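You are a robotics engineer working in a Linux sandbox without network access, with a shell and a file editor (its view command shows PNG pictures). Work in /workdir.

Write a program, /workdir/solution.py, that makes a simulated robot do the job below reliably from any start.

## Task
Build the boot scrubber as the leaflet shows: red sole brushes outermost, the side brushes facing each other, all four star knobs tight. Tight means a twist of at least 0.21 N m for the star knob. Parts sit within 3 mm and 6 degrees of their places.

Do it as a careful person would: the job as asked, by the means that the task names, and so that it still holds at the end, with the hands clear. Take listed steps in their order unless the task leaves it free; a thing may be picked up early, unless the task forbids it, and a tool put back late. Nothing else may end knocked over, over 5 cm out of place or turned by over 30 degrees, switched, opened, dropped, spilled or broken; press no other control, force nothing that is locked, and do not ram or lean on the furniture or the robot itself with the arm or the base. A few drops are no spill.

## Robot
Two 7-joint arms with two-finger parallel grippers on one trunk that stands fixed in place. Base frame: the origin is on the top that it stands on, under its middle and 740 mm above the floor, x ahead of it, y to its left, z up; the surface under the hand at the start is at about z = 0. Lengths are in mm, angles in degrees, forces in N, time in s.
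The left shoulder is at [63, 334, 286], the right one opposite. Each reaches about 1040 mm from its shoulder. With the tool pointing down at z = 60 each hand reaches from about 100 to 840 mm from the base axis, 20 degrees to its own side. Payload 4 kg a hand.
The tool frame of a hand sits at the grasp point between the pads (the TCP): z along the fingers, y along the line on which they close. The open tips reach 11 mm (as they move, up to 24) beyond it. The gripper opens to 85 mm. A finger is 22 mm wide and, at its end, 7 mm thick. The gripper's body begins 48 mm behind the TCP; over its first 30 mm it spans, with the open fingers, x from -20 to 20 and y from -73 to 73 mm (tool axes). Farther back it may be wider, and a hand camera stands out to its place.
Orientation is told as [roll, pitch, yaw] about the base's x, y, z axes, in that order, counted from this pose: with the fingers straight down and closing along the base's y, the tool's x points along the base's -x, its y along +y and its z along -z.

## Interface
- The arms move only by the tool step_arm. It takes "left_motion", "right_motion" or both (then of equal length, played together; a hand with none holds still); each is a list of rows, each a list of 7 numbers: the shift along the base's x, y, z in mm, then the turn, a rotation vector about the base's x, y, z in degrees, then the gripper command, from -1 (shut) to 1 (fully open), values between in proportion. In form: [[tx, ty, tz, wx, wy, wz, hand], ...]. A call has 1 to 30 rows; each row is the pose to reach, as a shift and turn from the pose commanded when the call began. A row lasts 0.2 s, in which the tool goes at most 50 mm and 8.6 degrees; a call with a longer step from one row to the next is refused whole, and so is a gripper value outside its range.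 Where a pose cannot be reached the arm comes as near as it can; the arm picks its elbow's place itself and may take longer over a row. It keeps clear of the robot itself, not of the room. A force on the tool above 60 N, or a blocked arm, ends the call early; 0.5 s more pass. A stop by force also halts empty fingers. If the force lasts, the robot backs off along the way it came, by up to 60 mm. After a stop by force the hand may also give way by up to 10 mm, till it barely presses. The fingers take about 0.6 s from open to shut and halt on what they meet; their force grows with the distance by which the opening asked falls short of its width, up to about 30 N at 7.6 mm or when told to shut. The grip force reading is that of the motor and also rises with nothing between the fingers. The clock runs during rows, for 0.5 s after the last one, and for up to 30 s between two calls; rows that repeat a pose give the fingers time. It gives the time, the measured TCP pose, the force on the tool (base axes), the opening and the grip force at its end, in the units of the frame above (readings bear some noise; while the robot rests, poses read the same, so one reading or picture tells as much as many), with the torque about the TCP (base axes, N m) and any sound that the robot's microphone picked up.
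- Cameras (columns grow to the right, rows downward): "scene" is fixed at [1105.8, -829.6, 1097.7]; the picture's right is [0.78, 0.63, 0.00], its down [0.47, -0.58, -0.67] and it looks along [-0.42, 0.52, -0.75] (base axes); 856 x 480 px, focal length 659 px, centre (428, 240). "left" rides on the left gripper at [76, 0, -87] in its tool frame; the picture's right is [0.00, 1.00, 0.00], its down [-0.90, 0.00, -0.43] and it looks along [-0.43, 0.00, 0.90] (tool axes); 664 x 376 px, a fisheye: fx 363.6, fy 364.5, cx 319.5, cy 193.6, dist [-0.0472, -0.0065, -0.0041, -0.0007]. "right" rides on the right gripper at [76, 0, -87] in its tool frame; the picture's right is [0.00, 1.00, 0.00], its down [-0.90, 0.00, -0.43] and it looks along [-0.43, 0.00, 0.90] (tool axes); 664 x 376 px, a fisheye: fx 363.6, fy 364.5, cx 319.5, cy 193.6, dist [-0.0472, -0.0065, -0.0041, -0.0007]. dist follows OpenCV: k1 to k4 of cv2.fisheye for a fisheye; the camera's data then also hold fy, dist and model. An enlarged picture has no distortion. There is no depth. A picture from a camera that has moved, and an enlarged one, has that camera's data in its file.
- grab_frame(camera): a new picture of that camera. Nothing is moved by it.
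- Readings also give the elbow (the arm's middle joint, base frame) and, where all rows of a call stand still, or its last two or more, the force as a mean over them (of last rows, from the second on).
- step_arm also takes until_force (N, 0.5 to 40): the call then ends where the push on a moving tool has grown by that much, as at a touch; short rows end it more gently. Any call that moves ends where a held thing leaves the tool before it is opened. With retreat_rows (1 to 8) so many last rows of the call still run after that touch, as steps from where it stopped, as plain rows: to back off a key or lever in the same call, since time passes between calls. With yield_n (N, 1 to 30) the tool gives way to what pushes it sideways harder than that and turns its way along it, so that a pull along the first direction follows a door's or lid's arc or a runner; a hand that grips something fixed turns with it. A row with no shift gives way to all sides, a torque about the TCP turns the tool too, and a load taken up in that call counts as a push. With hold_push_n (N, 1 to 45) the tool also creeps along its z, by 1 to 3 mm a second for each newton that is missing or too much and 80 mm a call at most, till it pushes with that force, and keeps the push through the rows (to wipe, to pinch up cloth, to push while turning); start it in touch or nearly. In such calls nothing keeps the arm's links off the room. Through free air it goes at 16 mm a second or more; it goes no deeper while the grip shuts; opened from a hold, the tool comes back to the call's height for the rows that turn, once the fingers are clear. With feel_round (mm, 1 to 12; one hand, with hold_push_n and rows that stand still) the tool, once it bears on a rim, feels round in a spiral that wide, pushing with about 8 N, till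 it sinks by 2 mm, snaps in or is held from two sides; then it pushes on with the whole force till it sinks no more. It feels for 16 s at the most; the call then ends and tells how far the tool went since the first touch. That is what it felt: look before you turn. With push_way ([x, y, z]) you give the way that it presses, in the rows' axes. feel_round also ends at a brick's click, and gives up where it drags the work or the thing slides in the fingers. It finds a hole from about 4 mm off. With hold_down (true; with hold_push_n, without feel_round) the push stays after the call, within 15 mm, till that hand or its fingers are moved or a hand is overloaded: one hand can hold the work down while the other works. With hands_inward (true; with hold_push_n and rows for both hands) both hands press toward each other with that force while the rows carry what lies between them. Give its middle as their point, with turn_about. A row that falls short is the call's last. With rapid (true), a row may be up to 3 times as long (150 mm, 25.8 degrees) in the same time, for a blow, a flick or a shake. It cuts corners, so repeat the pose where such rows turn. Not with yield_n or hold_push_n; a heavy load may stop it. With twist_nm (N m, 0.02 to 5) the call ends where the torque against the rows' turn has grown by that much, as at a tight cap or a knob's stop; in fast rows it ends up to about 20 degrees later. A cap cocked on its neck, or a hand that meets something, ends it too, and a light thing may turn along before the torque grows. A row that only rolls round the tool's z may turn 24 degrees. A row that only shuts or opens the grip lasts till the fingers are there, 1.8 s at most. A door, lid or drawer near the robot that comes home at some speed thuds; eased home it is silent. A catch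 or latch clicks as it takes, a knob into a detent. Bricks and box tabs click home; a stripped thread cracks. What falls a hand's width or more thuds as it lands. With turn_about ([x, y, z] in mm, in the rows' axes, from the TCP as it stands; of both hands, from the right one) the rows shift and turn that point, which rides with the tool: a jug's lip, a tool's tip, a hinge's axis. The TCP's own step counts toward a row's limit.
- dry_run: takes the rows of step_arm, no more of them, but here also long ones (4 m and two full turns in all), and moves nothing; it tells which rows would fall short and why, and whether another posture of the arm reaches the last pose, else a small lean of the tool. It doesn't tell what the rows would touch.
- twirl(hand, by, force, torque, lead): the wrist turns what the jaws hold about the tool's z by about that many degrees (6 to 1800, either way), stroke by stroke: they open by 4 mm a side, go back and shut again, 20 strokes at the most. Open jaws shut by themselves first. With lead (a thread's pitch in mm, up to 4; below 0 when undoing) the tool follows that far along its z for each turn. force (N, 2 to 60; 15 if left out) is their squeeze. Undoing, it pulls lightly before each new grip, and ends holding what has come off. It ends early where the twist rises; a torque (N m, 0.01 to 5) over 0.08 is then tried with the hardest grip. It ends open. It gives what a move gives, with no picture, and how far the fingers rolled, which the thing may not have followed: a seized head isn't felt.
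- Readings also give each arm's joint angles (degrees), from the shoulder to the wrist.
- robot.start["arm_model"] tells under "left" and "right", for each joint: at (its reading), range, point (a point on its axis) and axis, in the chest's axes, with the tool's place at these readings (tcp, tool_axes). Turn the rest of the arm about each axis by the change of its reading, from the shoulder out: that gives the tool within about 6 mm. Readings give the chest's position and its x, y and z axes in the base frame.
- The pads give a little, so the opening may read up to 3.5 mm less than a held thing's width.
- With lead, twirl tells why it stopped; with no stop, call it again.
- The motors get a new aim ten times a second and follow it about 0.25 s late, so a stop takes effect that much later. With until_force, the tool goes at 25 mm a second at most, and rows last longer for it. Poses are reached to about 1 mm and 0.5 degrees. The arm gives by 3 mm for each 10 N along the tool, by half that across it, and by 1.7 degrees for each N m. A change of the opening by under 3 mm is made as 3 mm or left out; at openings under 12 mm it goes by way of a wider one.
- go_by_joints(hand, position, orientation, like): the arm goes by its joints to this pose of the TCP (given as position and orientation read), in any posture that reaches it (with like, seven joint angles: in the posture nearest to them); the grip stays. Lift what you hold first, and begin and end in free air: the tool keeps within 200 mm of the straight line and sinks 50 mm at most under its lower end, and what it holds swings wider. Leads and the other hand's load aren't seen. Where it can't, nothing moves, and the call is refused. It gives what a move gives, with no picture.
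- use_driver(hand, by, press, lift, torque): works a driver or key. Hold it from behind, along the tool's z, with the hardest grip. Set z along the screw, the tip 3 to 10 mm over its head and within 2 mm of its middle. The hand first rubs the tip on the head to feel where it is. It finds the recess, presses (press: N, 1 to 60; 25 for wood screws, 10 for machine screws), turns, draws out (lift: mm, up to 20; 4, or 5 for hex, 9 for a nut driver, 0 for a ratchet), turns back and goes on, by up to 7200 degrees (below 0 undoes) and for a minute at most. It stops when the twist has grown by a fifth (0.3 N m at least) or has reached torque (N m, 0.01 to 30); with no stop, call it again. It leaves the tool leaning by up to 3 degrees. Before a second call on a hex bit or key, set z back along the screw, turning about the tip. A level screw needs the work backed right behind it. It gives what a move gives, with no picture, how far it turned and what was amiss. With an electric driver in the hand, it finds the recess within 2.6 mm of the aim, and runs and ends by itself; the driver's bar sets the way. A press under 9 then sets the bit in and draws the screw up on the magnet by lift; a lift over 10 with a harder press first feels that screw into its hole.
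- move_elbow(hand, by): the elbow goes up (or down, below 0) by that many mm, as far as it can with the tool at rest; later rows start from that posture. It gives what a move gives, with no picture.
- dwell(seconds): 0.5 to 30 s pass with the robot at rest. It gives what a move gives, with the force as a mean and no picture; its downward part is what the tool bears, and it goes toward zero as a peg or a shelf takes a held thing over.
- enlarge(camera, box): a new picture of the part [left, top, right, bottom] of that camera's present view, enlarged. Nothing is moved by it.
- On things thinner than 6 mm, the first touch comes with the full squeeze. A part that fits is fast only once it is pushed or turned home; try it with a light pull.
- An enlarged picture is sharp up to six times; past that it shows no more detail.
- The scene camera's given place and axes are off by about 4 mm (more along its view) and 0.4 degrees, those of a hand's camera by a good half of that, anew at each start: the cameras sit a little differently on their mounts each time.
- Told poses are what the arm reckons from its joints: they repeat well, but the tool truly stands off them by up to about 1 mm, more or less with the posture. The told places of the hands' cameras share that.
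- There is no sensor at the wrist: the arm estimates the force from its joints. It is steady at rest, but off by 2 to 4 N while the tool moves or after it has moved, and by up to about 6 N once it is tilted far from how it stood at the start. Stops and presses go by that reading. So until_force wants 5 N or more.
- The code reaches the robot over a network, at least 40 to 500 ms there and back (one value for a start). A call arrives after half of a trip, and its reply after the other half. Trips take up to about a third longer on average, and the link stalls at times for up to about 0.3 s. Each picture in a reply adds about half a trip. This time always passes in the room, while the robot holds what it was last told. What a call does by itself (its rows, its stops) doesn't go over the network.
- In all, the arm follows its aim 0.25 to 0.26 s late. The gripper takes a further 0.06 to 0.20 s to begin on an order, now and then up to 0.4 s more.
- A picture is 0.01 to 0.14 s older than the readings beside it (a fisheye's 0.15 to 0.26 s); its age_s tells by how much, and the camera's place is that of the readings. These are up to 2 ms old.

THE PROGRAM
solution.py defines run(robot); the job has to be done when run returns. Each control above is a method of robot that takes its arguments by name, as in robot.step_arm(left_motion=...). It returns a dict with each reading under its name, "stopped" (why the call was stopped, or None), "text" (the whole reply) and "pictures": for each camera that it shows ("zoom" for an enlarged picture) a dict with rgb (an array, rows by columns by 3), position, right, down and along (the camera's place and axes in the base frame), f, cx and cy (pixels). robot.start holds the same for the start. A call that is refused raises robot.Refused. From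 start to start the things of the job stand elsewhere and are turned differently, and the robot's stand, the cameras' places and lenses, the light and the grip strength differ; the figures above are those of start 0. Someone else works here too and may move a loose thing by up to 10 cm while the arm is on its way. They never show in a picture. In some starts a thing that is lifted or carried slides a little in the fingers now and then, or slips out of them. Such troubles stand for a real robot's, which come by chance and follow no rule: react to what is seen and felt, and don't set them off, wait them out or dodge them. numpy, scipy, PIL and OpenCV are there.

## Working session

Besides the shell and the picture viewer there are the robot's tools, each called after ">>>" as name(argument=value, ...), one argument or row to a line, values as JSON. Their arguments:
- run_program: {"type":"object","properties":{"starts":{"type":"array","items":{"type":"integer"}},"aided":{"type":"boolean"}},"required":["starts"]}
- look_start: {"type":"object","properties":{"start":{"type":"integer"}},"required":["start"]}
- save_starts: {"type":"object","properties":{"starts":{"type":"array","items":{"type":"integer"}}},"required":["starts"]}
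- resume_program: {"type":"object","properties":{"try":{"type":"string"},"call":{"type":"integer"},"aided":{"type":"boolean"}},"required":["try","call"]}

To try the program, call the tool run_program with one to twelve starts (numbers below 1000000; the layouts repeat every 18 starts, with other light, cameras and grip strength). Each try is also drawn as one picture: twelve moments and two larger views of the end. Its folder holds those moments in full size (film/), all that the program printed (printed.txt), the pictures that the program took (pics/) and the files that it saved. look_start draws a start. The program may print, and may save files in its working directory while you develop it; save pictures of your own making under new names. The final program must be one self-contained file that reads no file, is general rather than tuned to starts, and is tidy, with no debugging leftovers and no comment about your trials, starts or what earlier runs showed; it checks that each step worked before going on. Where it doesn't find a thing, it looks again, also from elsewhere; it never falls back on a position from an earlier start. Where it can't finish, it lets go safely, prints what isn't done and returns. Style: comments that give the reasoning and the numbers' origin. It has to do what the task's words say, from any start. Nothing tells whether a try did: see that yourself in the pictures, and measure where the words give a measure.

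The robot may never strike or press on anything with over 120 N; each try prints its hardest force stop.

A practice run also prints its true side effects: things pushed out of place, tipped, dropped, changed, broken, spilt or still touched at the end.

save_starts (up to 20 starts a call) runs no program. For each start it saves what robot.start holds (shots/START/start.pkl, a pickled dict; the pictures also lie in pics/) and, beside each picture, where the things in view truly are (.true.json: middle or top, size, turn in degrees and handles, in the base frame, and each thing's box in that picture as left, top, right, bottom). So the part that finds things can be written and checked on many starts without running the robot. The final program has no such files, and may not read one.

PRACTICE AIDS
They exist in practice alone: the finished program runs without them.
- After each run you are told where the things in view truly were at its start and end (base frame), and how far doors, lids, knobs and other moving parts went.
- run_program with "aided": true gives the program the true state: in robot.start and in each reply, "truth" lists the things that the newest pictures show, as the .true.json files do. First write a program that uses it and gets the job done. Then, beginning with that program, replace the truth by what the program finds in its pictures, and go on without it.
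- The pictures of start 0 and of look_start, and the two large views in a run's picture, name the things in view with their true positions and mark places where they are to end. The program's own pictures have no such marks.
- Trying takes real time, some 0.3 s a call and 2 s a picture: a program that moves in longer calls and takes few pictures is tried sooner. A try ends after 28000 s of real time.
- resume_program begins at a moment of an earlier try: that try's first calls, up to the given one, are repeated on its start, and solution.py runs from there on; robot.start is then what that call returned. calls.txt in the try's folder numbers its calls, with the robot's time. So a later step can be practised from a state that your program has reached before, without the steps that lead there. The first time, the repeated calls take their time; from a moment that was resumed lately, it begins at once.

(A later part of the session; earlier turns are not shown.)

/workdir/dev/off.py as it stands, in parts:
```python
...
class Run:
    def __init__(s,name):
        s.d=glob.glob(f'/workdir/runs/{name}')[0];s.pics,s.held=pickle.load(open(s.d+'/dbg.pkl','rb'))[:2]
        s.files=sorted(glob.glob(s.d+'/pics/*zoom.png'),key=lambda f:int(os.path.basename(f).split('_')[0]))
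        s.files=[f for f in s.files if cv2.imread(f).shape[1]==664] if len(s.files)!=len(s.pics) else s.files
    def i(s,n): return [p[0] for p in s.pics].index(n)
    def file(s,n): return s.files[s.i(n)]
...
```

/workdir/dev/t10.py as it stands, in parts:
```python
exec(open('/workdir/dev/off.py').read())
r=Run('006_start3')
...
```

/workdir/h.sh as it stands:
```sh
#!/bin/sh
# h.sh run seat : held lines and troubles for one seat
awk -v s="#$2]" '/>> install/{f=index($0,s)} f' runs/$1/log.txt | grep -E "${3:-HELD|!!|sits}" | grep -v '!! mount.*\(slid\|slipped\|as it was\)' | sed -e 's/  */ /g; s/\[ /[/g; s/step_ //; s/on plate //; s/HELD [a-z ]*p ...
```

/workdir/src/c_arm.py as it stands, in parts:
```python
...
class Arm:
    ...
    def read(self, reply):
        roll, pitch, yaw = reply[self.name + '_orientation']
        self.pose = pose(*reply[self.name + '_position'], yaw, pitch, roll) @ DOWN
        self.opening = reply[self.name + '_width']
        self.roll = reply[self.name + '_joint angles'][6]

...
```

```bash
cd /workdir && tail -n 60 runs/012_start6/log.txt | cut -c1-220; cat runs/012_start6/printed.txt | tail -30
```

```text
      691 step_ l t 1827.6 <360.4 -90.6 131.7 r0.0 p-0.5 y-24.6> err [ -0.   0. -11.] F [2.8, -6.0, -11.3] [-0.42, -0.22, 0.16] w 32.1 q7 139 {'until_force': 20} 
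   bites [] -> True pic687    
      692 step_ l t 1829.5 <360.5 -90.7 131.6 r0.0 p-0.5 y-24.6> err [  0.1  -0.1 -11.1] F [-1.0, 1.9, -0.5] [-0.32, -0.06, 0.11] w 38.7 q7 139  
      693 step_ l t 1830.7 <358.8 -87.9 156.4 r0.1 p-0.3 y-24.6> err [-1.6  2.7 -5.6] F [-0.6, 1.6, -1.4] [-0.12, -0.01, -0.03] w 38.7 q7 139  
      694 step_ l t 1831.7 <359.8 -90.4 161.6 r0.1 p-0.3 y-24.6> err [-0.6  0.2 -0.4] F [-1.9, 2.5, -1.4] [-0.48, -0.1, 0.01] w 38.7 q7 139  
      695 step_ l t 1834.7 <360.6 -89.8 161.5 r-0.3 p0.4 y95.6> err [ 0.4  0.7 -0.4] F [0.4, 1.5, -1.2] [-0.31, 0.1, 0.02] w 38.7 q7 68  
      696 step_ l t 1838.0 <352.2 -79.8 163.2 r0.0 p0.1 y125.2> err [-0.5 -0.1  0.2] F [0.1, 1.6, -1.9] [-0.32, 0.17, 0.16] w 85.2 q7 42  
   knob_gap [left star knob#17] -> 6.87 pic697    
      698 step_ l t 1840.3 <358.4 -89.2 152.1 r0.0 p0.0 y125.2> err [ 0.   0.2 -0.9] F [-0.8, 3.1, 0.3] [-0.51, 0.16, -0.08] w 45.9 q7 41  
      699 step_ l t 1842.3 <358.4 -89.5 130.7 r0.0 p0.0 y125.7> err [ 0.  -0.1 -0.3] F [-1.4, 1.5, -0.1] [-0.23, -0.11, 0.13] w 45.9 q7 42 {'until_force': 10} 
      700 twirl l t 1907.3 <358.6 -90.5 126.8 r0.8 p-0.1 y-74.3>  F [0.4, 1.8, -0.8] [-0.33, 0.2, 0.1] w 48.0 q7 164 {'by': 1800, 'force': 20, 'torque': 0.35, 'lead': 1.25} ['fingers rolled: 920.0', 'strokes: 6']
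      701 step_ l t 1908.5 <359.2 -90.3 162.8 r0.9 p-0.1 y-74.2> err [0.6 0.2 0.8] F [-0.9, 0.4, -1.3] [-0.14, 0.11, -0.03] w 44.7 q7 166  
      702 step_ l t 1911.2 <358.7 -90.5 162.8 r-0.8 p0.1 y86.0> err [-0.1 -0.1  0.6] F [-0.6, 1.6, -1.3] [-0.25, 0.06, -0.03] w 44.7 q7 72  
      703 step_ l t 1913.6 <352.8 -79.5 162.7 r-0.3 p0.2 y125.4> err [ 0.1  0.2 -0.3] F [-1.0, 1.2, -1.5] [-0.15, -0.04, 0.25] w 84.9 q7 37  
   knob_gap [left star knob#17] -> 3.86 pic704    
      705 step_ l t 1915.7 <358.4 -89.9 149.5 r0.1 p0.0 y125.4> err [ 0.  -0.5 -0.5] F [-0.2, 1.1, -0.3] [-0.21, 0.13, 0.11] w 45.9 q7 38  
      706 step_ l t 1917.7 <358.4 -89.5 127.7 r0.1 p0.0 y125.4> err [ 0.  -0.1 -0.3] F [-1.2, 2.4, 0.4] [-0.31, -0.04, 0.15] w 45.9 q7 39 {'until_force': 10} 
      707 twirl l t 1982.5 <358.7 -90.6 125.4 r0.4 p0.0 y-74.8>  F [-0.2, 2.1, -0.2] [-0.29, 0.17, 0.11] w 47.1 q7 165 {'by': 1800, 'force': 20, 'torque': 0.35, 'lead': 1.25} ['fingers rolled: 920.0', 'strokes: 6']
      708 step_ l t 1983.8 <359.2 -90.8 162.0 r0.4 p0.0 y-74.8> err [ 0.5 -0.2  0. ] F [1.2, 0.9, -0.7] [-0.14, 0.32, 0.04] w 47.1 q7 167  
      709 step_ l t 1986.5 <358.4 -91.7 162.2 r-0.2 p-0.4 y85.3> err [-0.4 -1.   0.2] F [0.1, 0.3, -1.5] [-0.07, 0.22, 0.1] w 47.1 q7 72  
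      710 step_ l t 1988.9 <352.6 -79.7 162.9 r0.0 p-0.1 y125.2> err [-0.1 -0.  -0.1] F [-0.1, 1.5, -0.3] [-0.12, 0.07, 0.1] w 85.2 q7 38  
   knob_gap [left star knob#17] -> 0.90 pic711    
      712 step_ l t 1991.0 <358.7 -89.3 146.6 r0.0 p-0.1 y125.2> err [ 0.3  0.1 -0.5] F [-1.6, 2.4, -0.3] [-0.32, -0.12, 0.05] w 46.5 q7 38  
      713 step_ l t 1993.0 <358.4 -89.0 125.0 r0.0 p-0.1 y125.2> err [ 0.   0.4 -0.1] F [-1.6, 1.6, 1.3] [-0.23, -0.12, 0.09] w 46.5 q7 39 {'until_force': 10} 
      714 twirl l t 2007.2 <357.7 -89.5 125.1 r0.4 p-0.1 y154.9>  F [0.4, 1.3, -0.4] [-0.2, 0.23, 0.08] w 47.7 q7 10 {'by': 1800, 'force': 20, 'torque': 0.35, 'lead': 1.25} ['fingers rolled: 27.0', 'strokes: 2', 'stopped
      715 step_ l t 2008.6 <357.6 -89.4 162.3 r0.4 p-0.1 y154.9> err [-0.1  0.1  0.3] F [0.5, 1.3, -2.2] [-0.18, 0.27, 0.12] w 47.7 q7 8  
      716 step_ l t 2010.6 <352.6 -79.7 162.9 r0.0 p-0.1 y125.3> err [-0.1 -0.  -0.1] F [0.2, 1.4, -1.1] [-0.28, 0.11, 0.03] w 85.2 q7 35  
   knob_gap [left star knob#17] -> 0.49 pic717    
   tighten [left star knob#17] -> None pic717    
      718 step_ l t 2012.8 <352.2 -79.3 172.9 r0.0 p-0.2 y125.3> err [-0.5  0.4 -0.1] F [0.4, 1.8, -0.9] [-0.24, 0.27, 0.18] w 46.5 q7 34  
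      719 step_ l t 2013.8 <352.7 -79.5 172.4 r-0.1 p-0.1 y145.7> err [ 0.2  0.1 -0.6] F [-0.2, 1.5, -0.8] [-0.28, 0.1, 0.09] w 46.5 q7 21  
      720 step_ l t 2015.9 <358.5 -89.2 144.3 r-0.1 p-0.2 y125.4> err [0.1 0.2 0.1] F [0.0, 0.6, 0.5] [-0.1, 0.12, 0.1] w 46.5 q7 39  
      721 step_ l t 2017.9 <358.4 -89.6 124.2 r-0.1 p-0.2 y125.4> err [ 0.  -0.2  0. ] F [-1.4, 1.0, 1.3] [-0.02, -0.04, 0.09] w 46.5 q7 40 {'until_force': 10} 
      723 twirl l t 2030.3 <358.4 -89.3 124.2 r0.0 p0.2 y124.4>  F [-1.1, 2.1, -1.2] [-0.24, 0.06, 0.2] w 47.1 q7 41 {'by': 120, 'force': 20, 'torque': 0.25, 'lead': 1.25} ['fingers rolled: 1.0', 'strokes: 2', 'stopped: 
      724 step_ l t 2031.5 <358.0 -89.4 162.4 r0.0 p0.3 y124.3> err [-0.4 -0.1  0.4] F [-1.0, 1.1, -2.8] [-0.16, -0.05, 0.06] w 47.1 q7 39  
      725 step_ l t 2032.6 <357.9 -89.7 162.8 r-0.1 p0.3 y144.4> err [-0.4 -0.4  0.7] F [-0.9, 2.1, -0.1] [-0.21, -0.02, 0.09] w 47.1 q7 25  
      726 step_ l t 2034.6 <358.7 -88.8 144.4 r0.0 p-0.2 y125.5> err [0.3 0.6 0.2] F [-0.1, 1.3, 0.5] [-0.21, 0.08, 0.14] w 47.1 q7 43  
      727 step_ l t 2036.7 <358.5 -89.4 123.7 r0.0 p-0.2 y125.5> err [ 0.1  0.  -0.5] F [-1.0, 1.8, 0.9] [-0.23, 0.05, 0.03] w 47.1 q7 44 {'until_force': 10} 
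      729 twirl l t 2049.3 <358.7 -89.9 123.9 r0.0 p-0.1 y120.3>  F [0.9, 1.9, -1.2] [-0.33, 0.26, 0.15] w 47.1 q7 48 {'by': 120, 'force': 20, 'torque': 0.35, 'lead': 1.25} ['fingers rolled: 1.0', 'strokes: 2', 'stopped:
      730 step_ l t 2050.5 <358.0 -89.6 162.6 r0.0 p-0.1 y120.3> err [-0.7  0.3  0.6] F [0.3, 1.4, -2.3] [-0.21, 0.14, 0.04] w 47.1 q7 46  
      731 step_ l t 2052.0 <358.4 -89.8 161.8 r0.0 p0.0 y160.4> err [-0.1  0.  -0.4] F [0.0, 1.4, -0.8] [-0.13, 0.21, 0.1] w 47.1 q7 10  
      732 step_ l t 2054.4 <358.4 -89.1 144.1 r0.0 p-0.1 y125.5> err [ 0.   0.3 -0.1] F [0.6, -0.5, -1.2] [0.18, 0.15, 0.03] w 47.1 q7 43  
      733 step_ l t 2056.2 <358.5 -90.1 124.5 r0.0 p-0.1 y125.5> err [ 0.1 -0.7  0.3] F [-1.4, 1.1, -0.6] [-0.27, -0.08, 0.21] w 47.1 q7 44 {'until_force': 10} 
      735 twirl l t 2069.0 <358.6 -89.6 123.7 r-0.0 p-0.1 y117.0>  F [-0.1, 0.6, 0.3] [-0.14, -0.01, 0.11] w 47.1 q7 51 {'by': 120, 'force': 20, 'torque': 0.5, 'lead': 1.25} ['fingers rolled: 1.0', 'strokes: 2', 'stopped
      736 step_ l t 2070.2 <358.4 -89.3 162.2 r0.0 p0.0 y117.0> err [-0.2  0.3  0.2] F [-0.2, 0.0, -1.6] [0.02, 0.2, 0.1] w 47.1 q7 49  
      737 step_ l t 2071.7 <358.4 -89.2 161.8 r-0.1 p0.0 y156.9> err [-0.1  0.3 -0.3] F [0.3, 1.2, -1.1] [0.02, 0.24, 0.25] w 47.1 q7 13  
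      738 step_ l t 2073.9 <358.8 -89.2 144.2 r-0.1 p-0.2 y125.1> err [0.4 0.2 0. ] F [-1.5, 1.4, -0.8] [-0.34, -0.08, 0.09] w 47.1 q7 43  
      739 step_ l t 2076.0 <358.0 -89.9 124.0 r-0.1 p-0.2 y125.2> err [-0.4 -0.5 -0.2] F [-0.8, 2.9, 0.7] [-0.39, -0.05, 0.2] w 47.1 q7 44 {'until_force': 10} 
      741 twirl l t 2086.1 <360.9 -88.6 124.1 r-0.2 p0.0 y5.0>  F [-0.6, 1.9, -0.4] [-0.32, 0.07, 0.05] w 47.7 q7 118 {'by': 120, 'force': 20, 'torque': 0.8, 'lead': 1.25} ['fingers rolled: 120.0', 'strokes: 2']
      742 step_ l t 2087.3 <360.6 -88.9 162.2 r-0.2 p0.0 y5.0> err [-0.3 -0.3  0.2] F [-0.1, 1.2, -1.3] [-0.09, 0.21, 0.03] w 47.7 q7 118  
      743 step_ l t 2090.1 <361.2 -88.2 161.6 r0.0 p0.4 y105.2> err [ 0.4  0.5 -0.5] F [-1.6, 1.1, -0.1] [-0.2, -0.1, -0.04] w 47.7 q7 58  
      744 step_ l t 2093.0 <358.3 -90.1 144.3 r0.2 p0.1 y125.3> err [-0.1 -0.7  0.1] F [0.3, 1.3, -2.0] [-0.14, 0.27, 0.09] w 47.7 q7 40  
      745 step_ l t 2095.0 <358.0 -89.5 124.5 r0.2 p0.1 y125.4> err [-0.4 -0.1  0.3] F [-1.3, 1.5, 0.3] [-0.19, -0.16, 0.1] w 47.7 q7 41 {'until_force': 10} 
      747 twirl l t 2103.8 <358.3 -90.7 124.5 r0.1 p0.1 y5.6>  F [-0.6, 2.0, -2.2] [-0.19, -0.03, 0.14] w 48.0 q7 121 {'by': 120, 'force': 20, 'torque': 1.3, 'lead': 1.25} ['fingers rolled: 120.0', 'strokes: 2']
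      748 step_ l t 2105.1 <358.3 -90.8 162.4 r0.0 p0.1 y5.7> err [-0.  -0.1  0.4] F [-0.8, -0.1, -1.9] [0.21, 0.15, 0.04] w 47.7 q7 121  
      749 step_ l t 2108.1 <358.5 -90.3 161.9 r0.2 p-0.1 y125.5> err [ 0.2  0.4 -0.2] F [-1.1, 1.1, -1.4] [-0.21, -0.1, 0.1] w 48.0 q7 46  
      750 step_ l t 2110.2 <353.2 -80.3 162.8 r0.2 p-0.2 y125.4> err [ 0.5 -0.6 -0.2] F [0.2, 2.4, -1.2] [-0.27, 0.21, 0.06] w 85.2 q7 47  
   knob_gap [left star knob#17] -> 0.74 pic751    
      752 step_ l t 2114.8 <420.0 470.5 300.2 r0.0 p-0.3 y-179.9> err [0.  0.5 0.2] F [-0.3, 1.5, -2.4] [-0.23, 0.03, 0.09] w 85.2 q7 64  
   build [] -> None pic751    
5: the scraper bar has slid in the fingers
5: the scraper bar has slid in the fingers
5: the scraper bar has slid in the fingers
5: the scraper bar has slid in the fingers
7: the clamp bar has slid in the fingers
13: the side brush has slid in the fingers
13: the side brush sticks on the way down
13: the side brush sticks on the way down
13: the fingers met something on the way to the side brush
done 18 calls 752 clock 2114.8 real 3924 cpu 38
```

View /workdir/start0/pics/000_scene.png

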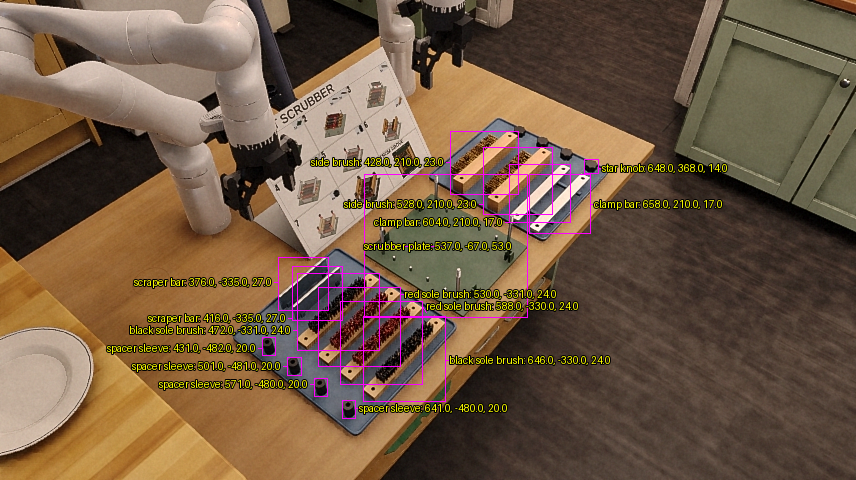

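```bash
cd /workdir && grep -h twirl runs/012_start6/log.txt | sed -e 's/  */ /g' | cut -c1-330; ls runs/012_start6 runs/012_start6/film; grep -h "knob_gap" runs/012_start*/log.txt | awk '{print $2,$5,$7}' | tr '\n' ';'
```

```text
 575 twirl l t 1215.1 <572.3 78.8 127.4 r0.4 p-0.3 y-36.0> F [-1.4, 2.7, 0.0] [-0.38, -0.03, 0.11] w 47.1 q7 164 {'by': 1800, 'force': 20, 'torque': 0.35, 'lead': 1.25} ['fingers rolled: 910.0', 'strokes: 6']
 582 twirl l t 1289.2 <571.9 78.6 125.3 r0.7 p0.3 y-36.1> F [-0.7, 0.4, -0.5] [-0.01, 0.03, 0.04] w 48.0 q7 165 {'by': 1800, 'force': 20, 'torque': 0.35, 'lead': 1.25} ['fingers rolled: 910.0', 'strokes: 6']
 589 twirl l t 1319.1 <572.5 78.7 124.1 r0.3 p0.2 y-7.8> F [-0.6, 1.3, -0.8] [-0.11, 0.11, -0.02] w 48.0 q7 151 {'by': 1800, 'force': 20, 'torque': 0.35, 'lead': 1.25} ['fingers rolled: 150.0', 'strokes: 3', 'stopped: the twist at the wrist rose to the torque asked for']
 617 twirl l t 1434.7 <373.0 95.3 127.7 r0.5 p0.1 y-76.9> F [-0.5, 1.1, 0.4] [-0.17, 0.06, 0.03] w 47.7 q7 171 {'by': 1800, 'force': 20, 'torque': 0.35, 'lead': 1.25} ['fingers rolled: 940.0', 'strokes: 6']
 624 twirl l t 1518.7 <373.0 94.7 126.0 r0.2 p-0.7 y40.6> F [-1.1, 1.3, -0.6] [-0.21, 0.05, 0.1] w 48.3 q7 76 {'by': 1800, 'force': 20, 'torque': 0.35, 'lead': 1.25} ['fingers rolled: 643.0', 'strokes: 8']
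 631 twirl l t 1571.4 <373.6 95.3 126.3 r0.4 p-0.3 y91.9> F [-0.3, 1.6, -1.5] [-0.23, -0.03, 0.12] w 48.3 q7 38 {'by': 1800, 'force': 20, 'torque': 0.35, 'lead': 1.25} ['fingers rolled: 400.0', 'strokes: 5', 'stopped: the twist at the wrist rose to the torque asked for']
 659 twirl l t 1682.2 <557.4 -106.5 126.7 r0.4 p-0.1 y-11.5> F [0.6, 1.3, 0.6] [-0.23, 0.35, 0.08] w 47.1 q7 140 {'by': 1800, 'force': 20, 'torque': 0.35, 'lead': 1.25} ['fingers rolled: 870.0', 'strokes: 6']
 666 twirl l t 1755.6 <558.3 -106.9 124.1 r0.4 p-0.2 y-10.8> F [-0.7, 2.1, -0.4] [-0.4, 0.03, 0.11] w 47.1 q7 139 {'by': 1800, 'force': 20, 'torque': 0.35, 'lead': 1.25} ['fingers rolled: 870.0', 'strokes: 6']
 673 twirl l t 1792.7 <558.0 -106.5 123.6 r0.0 p0.1 y130.8> F [0.6, 1.9, 0.5] [-0.23, 0.14, -0.04] w 47.1 q7 21 {'by': 1800, 'force': 20, 'torque': 0.35, 'lead': 1.25} ['fingers rolled: 163.0', 'strokes: 4', 'stopped: the twist at the wrist rose to the torque asked for']
 700 twirl l t 1907.3 <358.6 -90.5 126.8 r0.8 p-0.1 y-74.3> F [0.4, 1.8, -0.8] [-0.33, 0.2, 0.1] w 48.0 q7 164 {'by': 1800, 'force': 20, 'torque': 0.35, 'lead': 1.25} ['fingers rolled: 920.0', 'strokes: 6']
 707 twirl l t 1982.5 <358.7 -90.6 125.4 r0.4 p0.0 y-74.8> F [-0.2, 2.1, -0.2] [-0.29, 0.17, 0.11] w 47.1 q7 165 {'by': 1800, 'force': 20, 'torque': 0.35, 'lead': 1.25} ['fingers rolled: 920.0', 'strokes: 6']
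 714 twirl l t 2007.2 <357.7 -89.5 125.1 r0.4 p-0.1 y154.9> F [0.4, 1.3, -0.4] [-0.2, 0.23, 0.08] w 47.7 q7 10 {'by': 1800, 'force': 20, 'torque': 0.35, 'lead': 1.25} ['fingers rolled: 27.0', 'strokes: 2', 'stopped: the twist at the wrist rose to the torque asked for']
 723 twirl l t 2030.3 <358.4 -89.3 124.2 r0.0 p0.2 y124.4> F [-1.1, 2.1, -1.2] [-0.24, 0.06, 0.2] w 47.1 q7 41 {'by': 120, 'force': 20, 'torque': 0.25, 'lead': 1.25} ['fingers rolled: 1.0', 'strokes: 2', 'stopped: the twist at the wrist rose to the torque asked for']
 729 twirl l t 2049.3 <358.7 -89.9 123.9 r0.0 p-0.1 y120.3> F [0.9, 1.9, -1.2] [-0.33, 0.26, 0.15] w 47.1 q7 48 {'by': 120, 'force': 20, 'torque': 0.35, 'lead': 1.25} ['fingers rolled: 1.0', 'strokes: 2', 'stopped: the twist at the wrist rose to the torque asked for']
 735 twirl l t 2069.0 <358.6 -89.6 123.7 r-0.0 p-0.1 y117.0> F [-0.1, 0.6, 0.3] [-0.14, -0.01, 0.11] w 47.1 q7 51 {'by': 120, 'force': 20, 'torque': 0.5, 'lead': 1.25} ['fingers rolled: 1.0', 'strokes: 2', 'stopped: the twist at the wrist rose to the torque asked for']
 741 twirl l t 2086.1 <360.9 -88.6 124.1 r-0.2 p0.0 y5.0> F [-0.6, 1.9, -0.4] [-0.32, 0.07, 0.05] w 47.7 q7 118 {'by': 120, 'force': 20, 'torque': 0.8, 'lead': 1.25} ['fingers rolled: 120.0', 'strokes: 2']
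 747 twirl l t 2103.8 <358.3 -90.7 124.5 r0.1 p0.1 y5.6> F [-0.6, 2.0, -2.2] [-0.19, -0.03, 0.14] w 48.0 q7 121 {'by': 120, 'force': 20, 'torque': 1.3, 'lead': 1.25} ['fingers rolled: 120.0', 'strokes: 2']
runs/012_start6:
calls.txt
dbg.pkl
film
film.png
log.txt
pics
printed.txt
solution.py

runs/012_start6/film:
00_0s.png
01_55s.png
02_113s.png
03_181s.png
04_286s.png
05_447s.png
06_731s.png
07_907s.png
08_1118s.png
09_1435s.png
10_1793s.png
11_2115s.png
[left -> pic383;[left -> pic390;[left -> pic397;[left -> pic404;[left -> pic425;[left -> pic432;[left -> pic439;[left -> pic446;[left -> pic467;[left -> pic474;[left -> pic481;[left -> pic488;[left -> pic572;[left -> pic579;[left -> pic586;[left -> pic593;[left -> pic614;[left -> pic621;[left -> pic628;[left -> pic635;[left -> pic656;[left -> pic663;[left -> pic670;[left -> pic676;[left -> pic697;[left -> pic704;[left -> pic711;[left -> pic717;[left -> pic751;[left -> pic410;[left -> pic417;[left -> pic424;[left -> pic431;[left -> pic452;[left -> pic459;[left -> pic466;[left -> pic473;
```

```bash
cd /workdir && for s in 0 2 3 4 5 6 7 8; do echo "== $s"; cat runs/012_start$s/printed.txt | cut -c1-120; done; grep -h " sits " runs/012_start*/log.txt | sed -e 's/  */ /g; s/\[ /[/g' | sort -t'#' -k2 -n | awk '{$1="";print}' | cut -c1-100 | sed -e 's/ -> / /; s/pic[0-9]* //; s/sole brush//; s/spacer //; s/-\?0\. /0 /g'
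```

```text
== 0
4: the scraper bar has slid in the fingers
4: the scraper bar has slid in the fingers
4: the scraper bar has slid in the fingers
4: the scraper bar has slid in the fingers
4: the scraper bar has slid in the fingers
4: the scraper bar has slid in the fingers
the scraper bar couldn't be fitted
done 4 calls 234 clock 392.4 real 529 cpu 13
== 2
5: the scraper bar has slid in the fingers
5: the scraper bar has slid in the fingers
5: the scraper bar has slid in the fingers
5: the scraper bar has slid in the fingers
5: the scraper bar has slid in the fingers
5: the scraper bar has slid in the fingers
the scraper bar couldn't be fitted
done 5 calls 255 clock 438.4 real 592 cpu 13
== 3
1: the fingers met something on the way to the black sole brush
2: the fingers met something on the way to the black sole brush
2: the fingers met something on the way to the black sole brush
2: the fingers met something on the way to the black sole brush
2: the fingers met something on the way to the black sole brush
2: the fingers met something on the way to the black sole brush
2: the fingers met something on the way to the black sole brush
the black sole brush couldn't be fitted
done 2 calls 154 clock 355.2 real 375 cpu 32
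== 4
13: the side brush has slid in the fingers
17: the right hand ended 11 mm short (None)
17: the plate isn't to be seen
17: the plate isn't to be seen
17: the plate isn't to be seen
17: the plate isn't to be seen
17: the plate isn't to be seen
the star knob couldn't be fitted
done 17 calls 608 clock 1640.8 real 2789 cpu 49
== 5
0: the plate isn't where it was
1: the black sole brush sticks on the way down
1: the fingers met something on the way to the black sole brush
NOT SEEN SEATED black sole brush
2: the fingers met something on the way to the black sole brush
2: the fingers met something on the way to the black sole brush
2: the fingers met something on the way to the black sole brush
2: the fingers met something on the way to the black sole brush
2: the fingers met something on the way to the black sole brush
2: the fingers met something on the way to the black sole brush
the black sole brush couldn't be fitted
done 2 calls 217 clock 448.5 real 506 cpu 35
== 6
5: the scraper bar has slid in the fingers
5: the scraper bar has slid in the fingers
5: the scraper bar has slid in the fingers
5: the scraper bar has slid in the fingers
7: the clamp bar has slid in the fingers
13: the side brush has slid in the fingers
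13: the side brush sticks on the way down
13: the side brush sticks on the way down
13: the fingers met something on the way to the side brush
done 18 calls 752 clock 2114.8 real 3924 cpu 38
== 7
2: the black sole brush has slipped from the fingers
12: the left hand ended 294 mm short (stopped in row 4 (left hand): the held thing left the tool; the commanded pose is 
12: the fingers met something on the way to the side brush
16: no loose star knob is to be seen within reach
16: the plate isn't to be seen
16: the plate isn't to be seen
16: the plate isn't to be seen
16: the plate isn't to be seen
16: no loose star knob is to be seen within reach
the star knob couldn't be fitted
done 16 calls 635 clock 1659.2 real 2484 cpu 55
== 8
4: the scraper bar has slid in the fingers
4: the scraper bar has slid in the fingers
6: the clamp bar doesn't go in
6: the clamp bar doesn't go in
6: the clamp bar doesn't go in
6: the clamp bar doesn't go in
6: the clamp bar doesn't go in
6: the clamp bar doesn't go in
the clamp bar couldn't be fitted
done 6 calls 431 clock 694.1 real 978 cpu 22
 [red #0] True [[-0.29 -0.55 -0.12 0 0 0.15] 1.00]
 [red #0] True [[-0.5 -0.76 -0.52 0 0 0.04] 0.98]
 [red #0] True [[-0.93 -0.4 -1.01 0 0 -0.01] 0.97]
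 [red #0] True [[0.41 -0.57 -0.52 0 0 -0.13] 0.97]
 [red #0] True [[1.11 -0.52 0.03 0 0 0 ] 0.95]
 [red #0] True [[1.28 -0.01 -0.3 0 0 0.04] 0.95]
 [red #0] True [[0.54 0.06 -0.3 0 0 0.23] 0.97]
 [red #0] True [[0.24 1.39 -0.46 0 0 -0.19] 0.92]
 [black #1] False [[-0.59 0.66 5.3 0 0 0.26] 0.81]
 [black #1] True [[-0.42 -0.91 -0.37 0 0 0.04] 1.00]
 [black #1] True [[-0.9 -0.43 -0.86 0 0 -0.04] 0.98]
 [black #1] True [[0.33 0.11 -0.6 0 0 0.13] 1.00]
 [black #1] True [[0.36 -0.58 -0.3 0 0 -0.01] 1.00]
 [black #1] True [[0.67 -0.03 -0.53 0 0 0.03] 1.00]
 [black #1] True [[0.92 0.03 -0.08 0 0 0.22] 0.92]
 [black #1] True [[0.25 0.2 -0.11 0 0 0.32] 0.94]
 [black #2] True [[0.74 -0.34 -0.2 0 0 -0.03] 0.97]
 [black #2] True [[-0.18 -0.42 -0.54 0 0 0.05] 1.00]
 [black #2] True [[-0.46 -0.45 -0.79 0 0 0 ] 0.97]
 [black #2] True [[0.34 -0.32 -0.14 0 0 0.01] 1.00]
 [black #2] True [[0.41 -0.17 -0.84 0 0 -0.06] 0.97]
 [black #2] True [[0.47 0.25 -0.37 0 0 0.06] 0.97]
 [red #3] True [[-0.07 -0.66 -0.39 0 0 -0.01] 1.00]
 [red #3] True [[-0.19 -0.71 -0.28 0 0 -0.01] 1.00]
 [red #3] True [[-0.88 -0.07 -0.62 0 0 0.25] 0.98]
 [red #3] True [[0.28 -0.54 -0.51 0 0 -0.02] 0.95]
 [red #3] True [[-0.08 0.31 -0.39 0 0 0.35] 0.95]
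 [red #3] True [[0.7 -0.26 -0.1 0 0 -0.03] 0.97]
 [scraper bar#4] True [[-0.73 -0.44 -0.05 0 0 -0.07] 1.00]
 [scraper bar#4] True [[0.58 -0.42 -0.23 0 0 -0.03] 1.00]
 [scraper bar#4] True [[0.48 -0.33 -0.18 0 0 -0.09] 1.00]
 [scraper bar#4] True [[1.41 -0.44 0.13 0 0 -0.03] 0.99]
 [scraper bar#4] True [[0.24 -0.86 0.72 0 0 0 ] 1.00]
 [scraper bar#5] True [[0.15 0.14 -0.12 0 0 -0.08] 1.00]
 [scraper bar#5] True [[0.8 -0.69 -0.36 0 0 0.18] 1.00]
 [scraper bar#5] True [[-0.4 -0.62 -0.02 0 0 -0.03] 1.00]
 [scraper bar#5] True [[0.22 0.07 -0.23 0 0 0.25] 0.99]
 [clamp bar#6] True [[1.58 -0.9 -0.4 0 0 0.15] 0.71]
 [clamp bar#6] True [[0.89 0.37 -0.17 0 0 -0.09] 0.72]
 [clamp bar#6] True [[0.7 0.6 -0.24 0 0 -0.06] 0.70]
 [clamp bar#7] True [[0.39 -0.41 0.02 0 0 0.42] 0.72]
 [clamp bar#7] True [[-0.22 0.67 -0.31 0 0 0.02] 0.71]
 [clamp bar#7] True [[0.26 -0.51 -0.08 0 0 -0.23] 0.69]
 [sleeve#8] True [[-0.45 1.76 -0.3 0 0 0 ] 0.67]
 [sleeve#8] True [[1.13 -0.02 0.44 0 0 0 ] 0.66]
 [sleeve#8] True [[-0.19 0.47 -0.6 0 0 0 ] 0.77]
 [sleeve#9] True [[-0.18 1.32 -0.32 0 0 0 ] 0.64]
 [sleeve#9] True [[0.97 -0.36 0.62 0 0 0 ] 0.76]
 [sleeve#9] True [[0.05 0.36 -0.52 0 0 0 ] 0.75]
 [sleeve#10] True [[0.85 0.42 0.3 0 0 0 ] 0.76]
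 [sleeve#10] True [[1.4 -0.15 -1.07 0 0 0 ] 0.65]
 [sleeve#10] True [[1.1 1.13 -0.75 0 0 0 ] 0.61]
 [sleeve#11] True [[0.69 0.43 0.21 0 0 0 ] 0.66]
 [sleeve#11] True [[1.01 0.64 -1.55 0 0 0 ] 0.58]
 [sleeve#11] True [[-0.2 0.58 -0.52 0 0 0 ] 0.63]
 [side brush#12] True [[0 -0.81 -0.2 0 0 0.01] 0.74]
 [side brush#12] True [[0.67 0.84 -0.5 0 0 -0.21] 0.80]
 [side brush#12] True [[-0.03 0.99 -0.9 0 0 -0.23] 0.78]
 [side brush#13] True [[-0.32 1.36 0.16 0 0 -0.03] 0.75]
 [side brush#13] True [[-0.67 1.12 0.26 0 0 -0.01] 0.77]
 [side brush#13] True [[0.23 1.32 0.05 0 0 0.06] 0.75]
```

View /workdir/runs/012_start6/film.png

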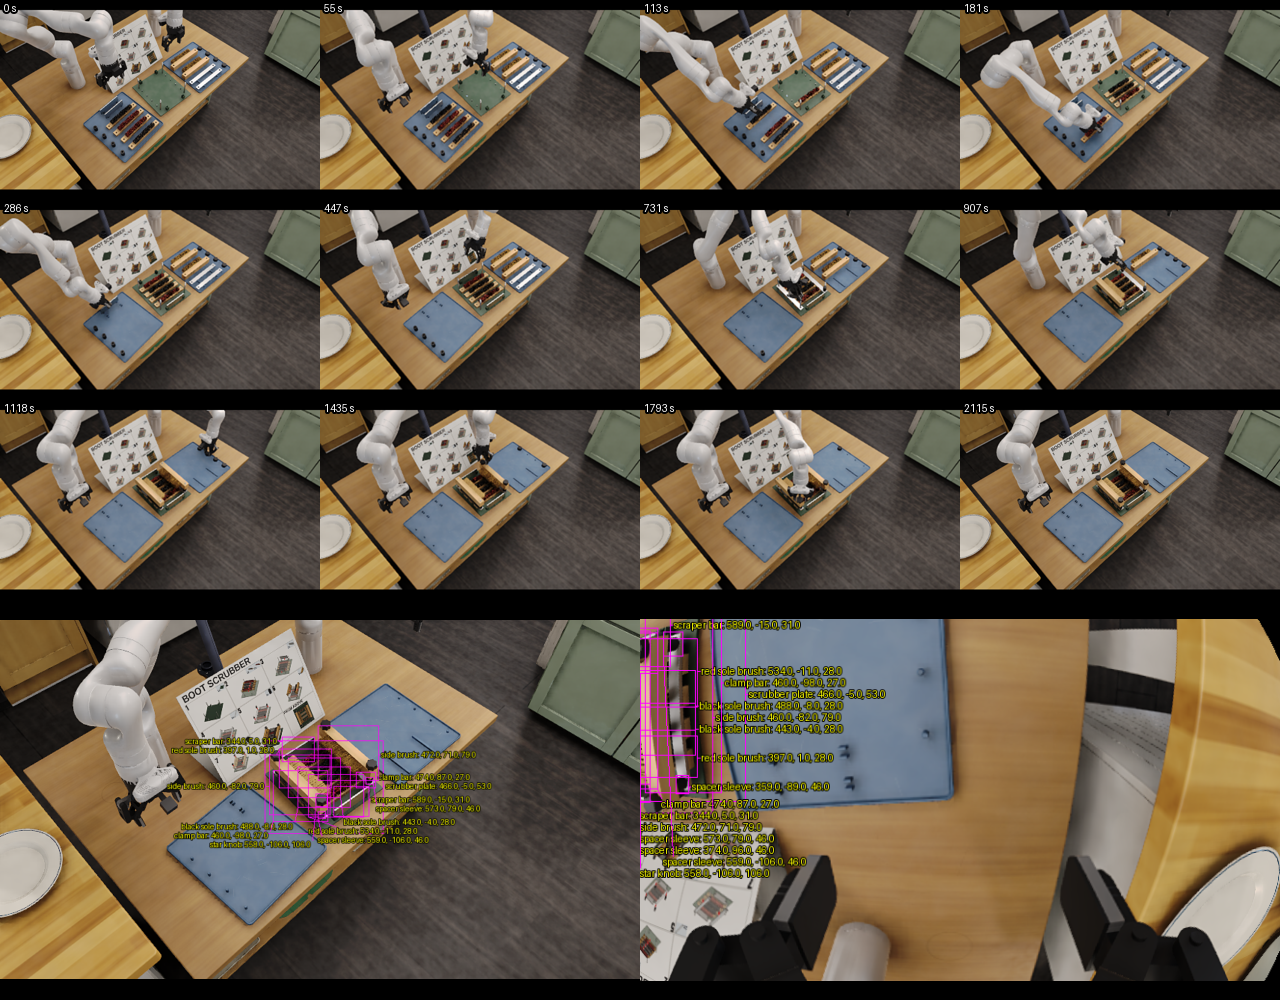

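```bash
cd /workdir && python3 - <<'E'
import re
s=open('dev/off.py').read()
s=s.replace("        s.files=[f for f in s.files if cv2.imread(f).shape[1]==664] if len(s.files)!=len(s.pics) else s.files\n","        s.files=s.files[len(s.files)-len(s.pics):]\n")
open('dev/off.py','w').write(s)
E
cat dv.py; ls runs/012_start3/pics | head -20; ./h.sh 012_start3 1 'take|!!|loose|fetch|sits' 200; ./h.sh 012_start3 2 'take|!!|loose|fetch|sits' 200 | head -20; grep -h knob_gap runs/012_start*/log.txt | awk '{print $6}' | tr '\n' ' '
```

```text
import json,cv2,numpy as np
def load(f):
    j=json.load(open(f[:-4]+'.json')); j={k:(np.array(v) if isinstance(v,list) else v) for k,v in j.items()}
    j['rgb']=cv2.imread(f)[:,:,::-1].copy(); return j
def bp(p,u,v,z):
    d=p['along']+p['right']*(u-p['cx'])/p['f']+p['down']*(v-p['cy'])/p['f']
    return p['position']+d*(z-p['position'][2])/d[2]
000_left.json
000_left.png
000_right.json
000_right.png
000_scene.json
000_scene.png
001_zoom.json
001_zoom.png
002_zoom.json
002_zoom.png
009_scene.json
009_scene.png
012_zoom.json
012_zoom.png
016_zoom.json
016_zoom.png
018_zoom.json
018_zoom.png
021_zoom.json
021_zoom.png
>> fetch [black sole brush#1] call 55
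 !! take the fingers met something on the way to the black sole brush
>> fetch [black sole brush#1] call 65
 take [right black sole brush <665.1 -260.0 5.7 r0 p0.0 y88.6> <665.2 -256.1 34.1 r0.0 p25.5 y-91.4>] -> True pic72 T <666.8 -260.5 5.0 r0.0 p0 y88.5> 
 sits [black sole brush#1] -> True pic87 [[0.25 0.2 -0.11 0 0 0.32] 0.94]
>> fetch [black sole brush#2] call 87
 loose [pic90 spacer sleeve] -> [<514.9 -406.3 4.8 r0.0 p0.0 y3.5> <584.7 -407.9 4.8 r0.0 p0.0 y0.1> <654.5 -409.6 4.8 r0.0 p0 y3.0> <445.0 -404.5 4.8 r0.0 p0 y0.2>] pic90 
 loose [pic90 red sole brush] -> [<549.7 -257.3 6.4 r0.0 p0.0 y88.6>] pic90 
 loose [pic90 black sole brush] -> [<461.7 -261.1 6.4 r0.0 p0.0 y89.2>] pic90 
 loose [pic90 scraper bar] -> [<436.4 -257.5 6.8 r0.0 p0.0 y88.6> <396.6 -256.5 7.2 r0.0 p0.0 y88.4>] pic90 
 !! take the fingers met something on the way to the black sole brush
>> fetch [black sole brush#2] call 99
 loose [pic102 spacer sleeve] -> [<515.0 -406.5 4.9 r0 p0 y2.2> <584.8 -408.1 4.7 r0.0 p0.0 y0.2> <654.6 -409.9 4.7 r0.0 p0 y1.2> <445.0 -404.7 4.7 r0.0 p0 y0.3>] pic102 
 loose [pic102 red sole brush] -> [<549.7 -257.5 6.5 r0.0 p0.0 y88.6>] pic102 
 loose [pic102 black sole brush] -> [<461.8 -261.4 6.1 r0.0 p0.0 y89.2>] pic102 
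 loose [pic102 scraper bar] -> [<436.4 -257.6 6.4 r0.0 p0.0 y88.6> <396.8 -256.7 6.7 r0.0 p0.0 y88.9>] pic102 
 !! take the fingers met something on the way to the black sole brush
>> fetch [black sole brush#2] call 111
 loose [pic114 spacer sleeve] -> [<654.8 -410.0 4.8 r0 p0.0 y5.0> <515.1 -406.5 4.8 r0 p0 y0.0> <585.0 -408.2 4.9 r0.0 p0.0 y0.0> <445.1 -404.8 4.8 r0.0 p0 y0.3>] pic114 
 loose [pic114 red sole brush] -> [<550.0 -257.6 6.6 r0.0 p0.0 y88.6>] pic114 
 loose [pic114 black sole brush] -> [<462.0 -261.4 6.3 r0.0 p0.0 y89.1>] pic114 
 loose [pic114 scraper bar] -> [<436.7 -257.6 6.8 r0.0 p0.0 y88.6> <397.1 -256.8 7.4 r0.0 p0.0 y88.7>] pic114 
 !! take the fingers met something on the way to the black sole brush
>> fetch [black sole brush#2] call 123
 loose [pic126 spacer sleeve] -> [<515.0 -406.4 4.8 r0.0 p0 y0.1> <584.8 -408.1 4.8 r0.0 p0 y0.2> <654.7 -409.8 4.8 r0.0 p0 y4.1> <445.0 -404.8 4.7 r0.0 p0 y0.7>] pic126 
6.14 2.80 -0.22 -1.13 8.09 5.19 1.95 1.90 6.50 3.39 0.39 -0.52 6.60 3.65 0.77 0.20 7.63 4.05 1.96 1.02 6.02 2.65 0.11 -0.95 6.87 3.86 0.90 0.49 0.74 6.06 3.29 -0.06 -0.79 6.84 3.39 0.68 0.58 
```

```bash
cd /workdir && grep -E "take .*False" runs/0*/log.txt | sed -e 's/  */ /g' | cut -c1-170; echo; ./h.sh 012_start5 0 'take|!!|loose.*black|fetch|sits|HELD|plate' 170;  ./h.sh 012_start5 1 'take|!!|loose|fetch|sits|HELD' 170; ./h.sh 012_start5 2 'take|!!|loose|fetch|sits' 200 | head -7
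```

```text
runs/007_start3/log.txt: take [right spacer sleeve <446.6 -307.9 5.0 r-0.0 p0.0 y-0.0> <446.7 -315.2 40.3 r0.0 p25.5 y-89.4>] -> False pic345 
runs/007_start6/log.txt: take [right spacer sleeve <627.8 -227.0 5.0 r-0.0 p0.0 y-0.0> <627.5 -230.2 39.9 r0.0 p15.0 y-94.7>] -> False pic649 
runs/012_start7/log.txt: take [right star knob <508.1 -102.0 97.0 r0.0 p0.0 y-5.7> <508.1 -102.0 124.1 r0.0 p0.0 y-95.7>] -> False pic488 
runs/012_start7/log.txt: take [right star knob <508.1 -102.0 97.0 r0.0 p0.0 y-5.7> <508.1 -102.0 124.1 r0.0 p0.0 y-95.7>] -> False pic514 

>> fetch [red sole brush#0] call 31
 loose [pic34 black sole brush] -> [<622.2 -239.7 4.9 r0 p0.0 y88.6> <448.9 -235.4 4.5 r0.0 p0.0 y88.6>] pic34 
 take [right red sole brush <506.8 -236.9 4.7 r0 p0.0 y88.6> <506.9 -233.0 33.1 r0.0 p25.5 y-91.4>] -> True pic40 T <506.5 -236.7 5.0 r0.0 p0.0 y88.6> 
 43 [0.3 -0.1 -1.3 0 -0.5 0.1] <0.2 -4.0 159.5 r0.1 p-0.8 y89.9> q [0.93 0.43] w 28.0
 measure_plate [pic43] -> False pic43 plate <458.2 44.3 0.0 r0.0 p0.0 y0.1> 
 !! mount the plate isn't where it was
 measure_plate [pic51] -> True pic51 plate <457.8 44.3 0.0 r0.0 p0 y0.2> 
>> fetch [red sole brush#0] call 51
 take [right red sole brush <506.5 -236.7 5.0 r0.0 p0.0 y88.6> <506.6 -232.8 33.4 r0.0 p25.5 y-91.4>] -> True pic58 T <507.7 -237.9 5.0 r0 p0.0 y88.9> 
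 61 [0.4 -0.1 -1.3 0 -0.3 0.1] <0.6 -4.9 159.5 r0 p-0.5 y90.1> q [0.97 0.43] w 28.0
 measure_plate [pic61] -> True pic61 plate <460.2 43.5 0.0 r0 p0 y0.3> 
 63 [0.4 -0.1 -0.9 0 -0.1 0.1] <69.6 -0.7 37.2 r-0.1 p0.1 y89.8> q [1. 0.43] w 28.0
 66 [0.4 -0.1 -0.6 0 0.2 0.1] <69.8 0.1 19.9 r-0.2 p0.1 y89.9> q [1. 0.43] w 28.0
 70 [0.4 -0.1 -0.5 0 0.3 0.1] <70.4 0.6 20.1 r-0.2 p0.2 y89.9> q [1. 0.43] w 28.0
 74 [0.3 -0.1 -0.8 0 0 0.1] <70.2 -1.3 19.5 r-0.1 p-0.3 y89.9> q [1. 0.43] w 28.0
 78 [0.3 -0.1 -1. 0 0 0.1] <68.6 -0.3 11.5 r-0.1 p-0.3 y89.9> q [0.9 0.43] w 28.0
 80 [0.4 -0.1 -1.1 0 0 0.1] <68.5 -0.6 8.3 r0 p-0.3 y89.9> q [1. 0.43] w 28.0
 sits [red sole brush#0] -> True pic85 [[0.24 1.39 -0.46 0 0 -0.19] 0.92]
>> fetch [black sole brush#1] call 85
 take [right black sole brush <622.2 -239.7 4.9 r0 p0.0 y88.6> <622.3 -235.8 33.4 r0.0 p25.5 y-91.4>] -> True pic92 T <622.2 -239.9 5.0 r0 p0.0 y88.7> 
 95 [0.4 0 -1. 0 -0.1 0 ] <-0.4 -4.5 160.6 r-0.2 p-0.4 y90.1> q [0.96 0.43] w 28.0
 97 [0.3 0 -0.6 0 0.1 0 ] <23.9 -0.4 37.0 r-0.2 p-0.2 y90.0> q [0.99 0.43] w 28.0
 100 [0.3 0 -0.8 0 0 0 ] <23.7 -0.7 19.5 r-0.2 p-0.4 y90.0> q [0.99 0.43] w 28.0
 104 [-0.2 0 -1.8 0 1.1 0 ] <22.8 0.2 13.0 r0.2 p1.5 y90.3> q [0.96 0.43] w 28.0
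 106 [-0.4 0.1 -0.8 0 2.8 0.1] <23.0 0.3 13.2 r-0.2 p2.0 y90.2> q [0.93 0.43] w 28.0
 !! mount the black sole brush sticks on the way down
>> fetch [black sole brush#1] call 114
 !! take the fingers met something on the way to the black sole brush
>> fetch [black sole brush#1] call 124
 take [right black sole brush <448.9 -235.4 4.5 r0.0 p0.0 y88.6> <449.0 -231.5 32.9 r0.0 p25.5 y-91.4>] -> True pic131 T <448.8 -235.2 5.0 r0.0 p0.0 y88.7> 
 134 [0.2 0 -1. 0 -0.4 0.1] <-0.6 -5.3 160.3 r-0.1 p-0.5 y90.0> q [0.94 0.43] w 28.0
 136 [0.3 0 -0.7 0 0 0 ] <23.2 -0.8 37.0 r0.0 p0.3 y89.8> q [0.99 0.43] w 28.0
 139 [0.3 0 -0.6 0 0.3 0.1] <23.5 -0.2 18.8 r-0.2 p0.5 y90.5> q [0.99 0.43] w 28.0
 143 [-0.4 0 -0.8 0 2.1 0.1] <23.2 0.4 13.2 r-0.1 p2.1 y90.3> q [0.99 0.43] w 28.0
 145 [-0.9 0 -0.5 0 3.9 0.3] <23.5 0.1 12.8 r-0.3 p1.9 y90.3> q [0.99 0.43] w 28.0
 sits [black sole brush#1] -> False pic150 [[-0.59 0.66 5.3 0 0 0.26] 0.81]
>> fetch [black sole brush#2] call 150
 loose [pic153 spacer sleeve] -> [<541.6 -387.7 4.8 r0 p0 y2.3> <402.0 -384.1 4.8 r0.0 p0 y0.2> <471.6 -385.8 5.0 r0 p0.0 y0.0>] pic153 
 loose [pic153 red sole brush] -> [<564.1 -238.6 5.2 r0 p0.0 y88.6>] pic153 
 loose [pic153 black sole brush] -> [<600.4 -261.7 5.2 r0 p0.0 y88.6>] pic153 
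 loose [pic153 scraper bar] -> [<353.0 -236.2 4.5 r0.0 p0.0 y88.5> <392.8 -237.3 5.1 r0.0 p0.0 y88.5>] pic153 
 !! take the fingers met something on the way to the black sole brush
>> fetch [black sole brush#2] call 162
```

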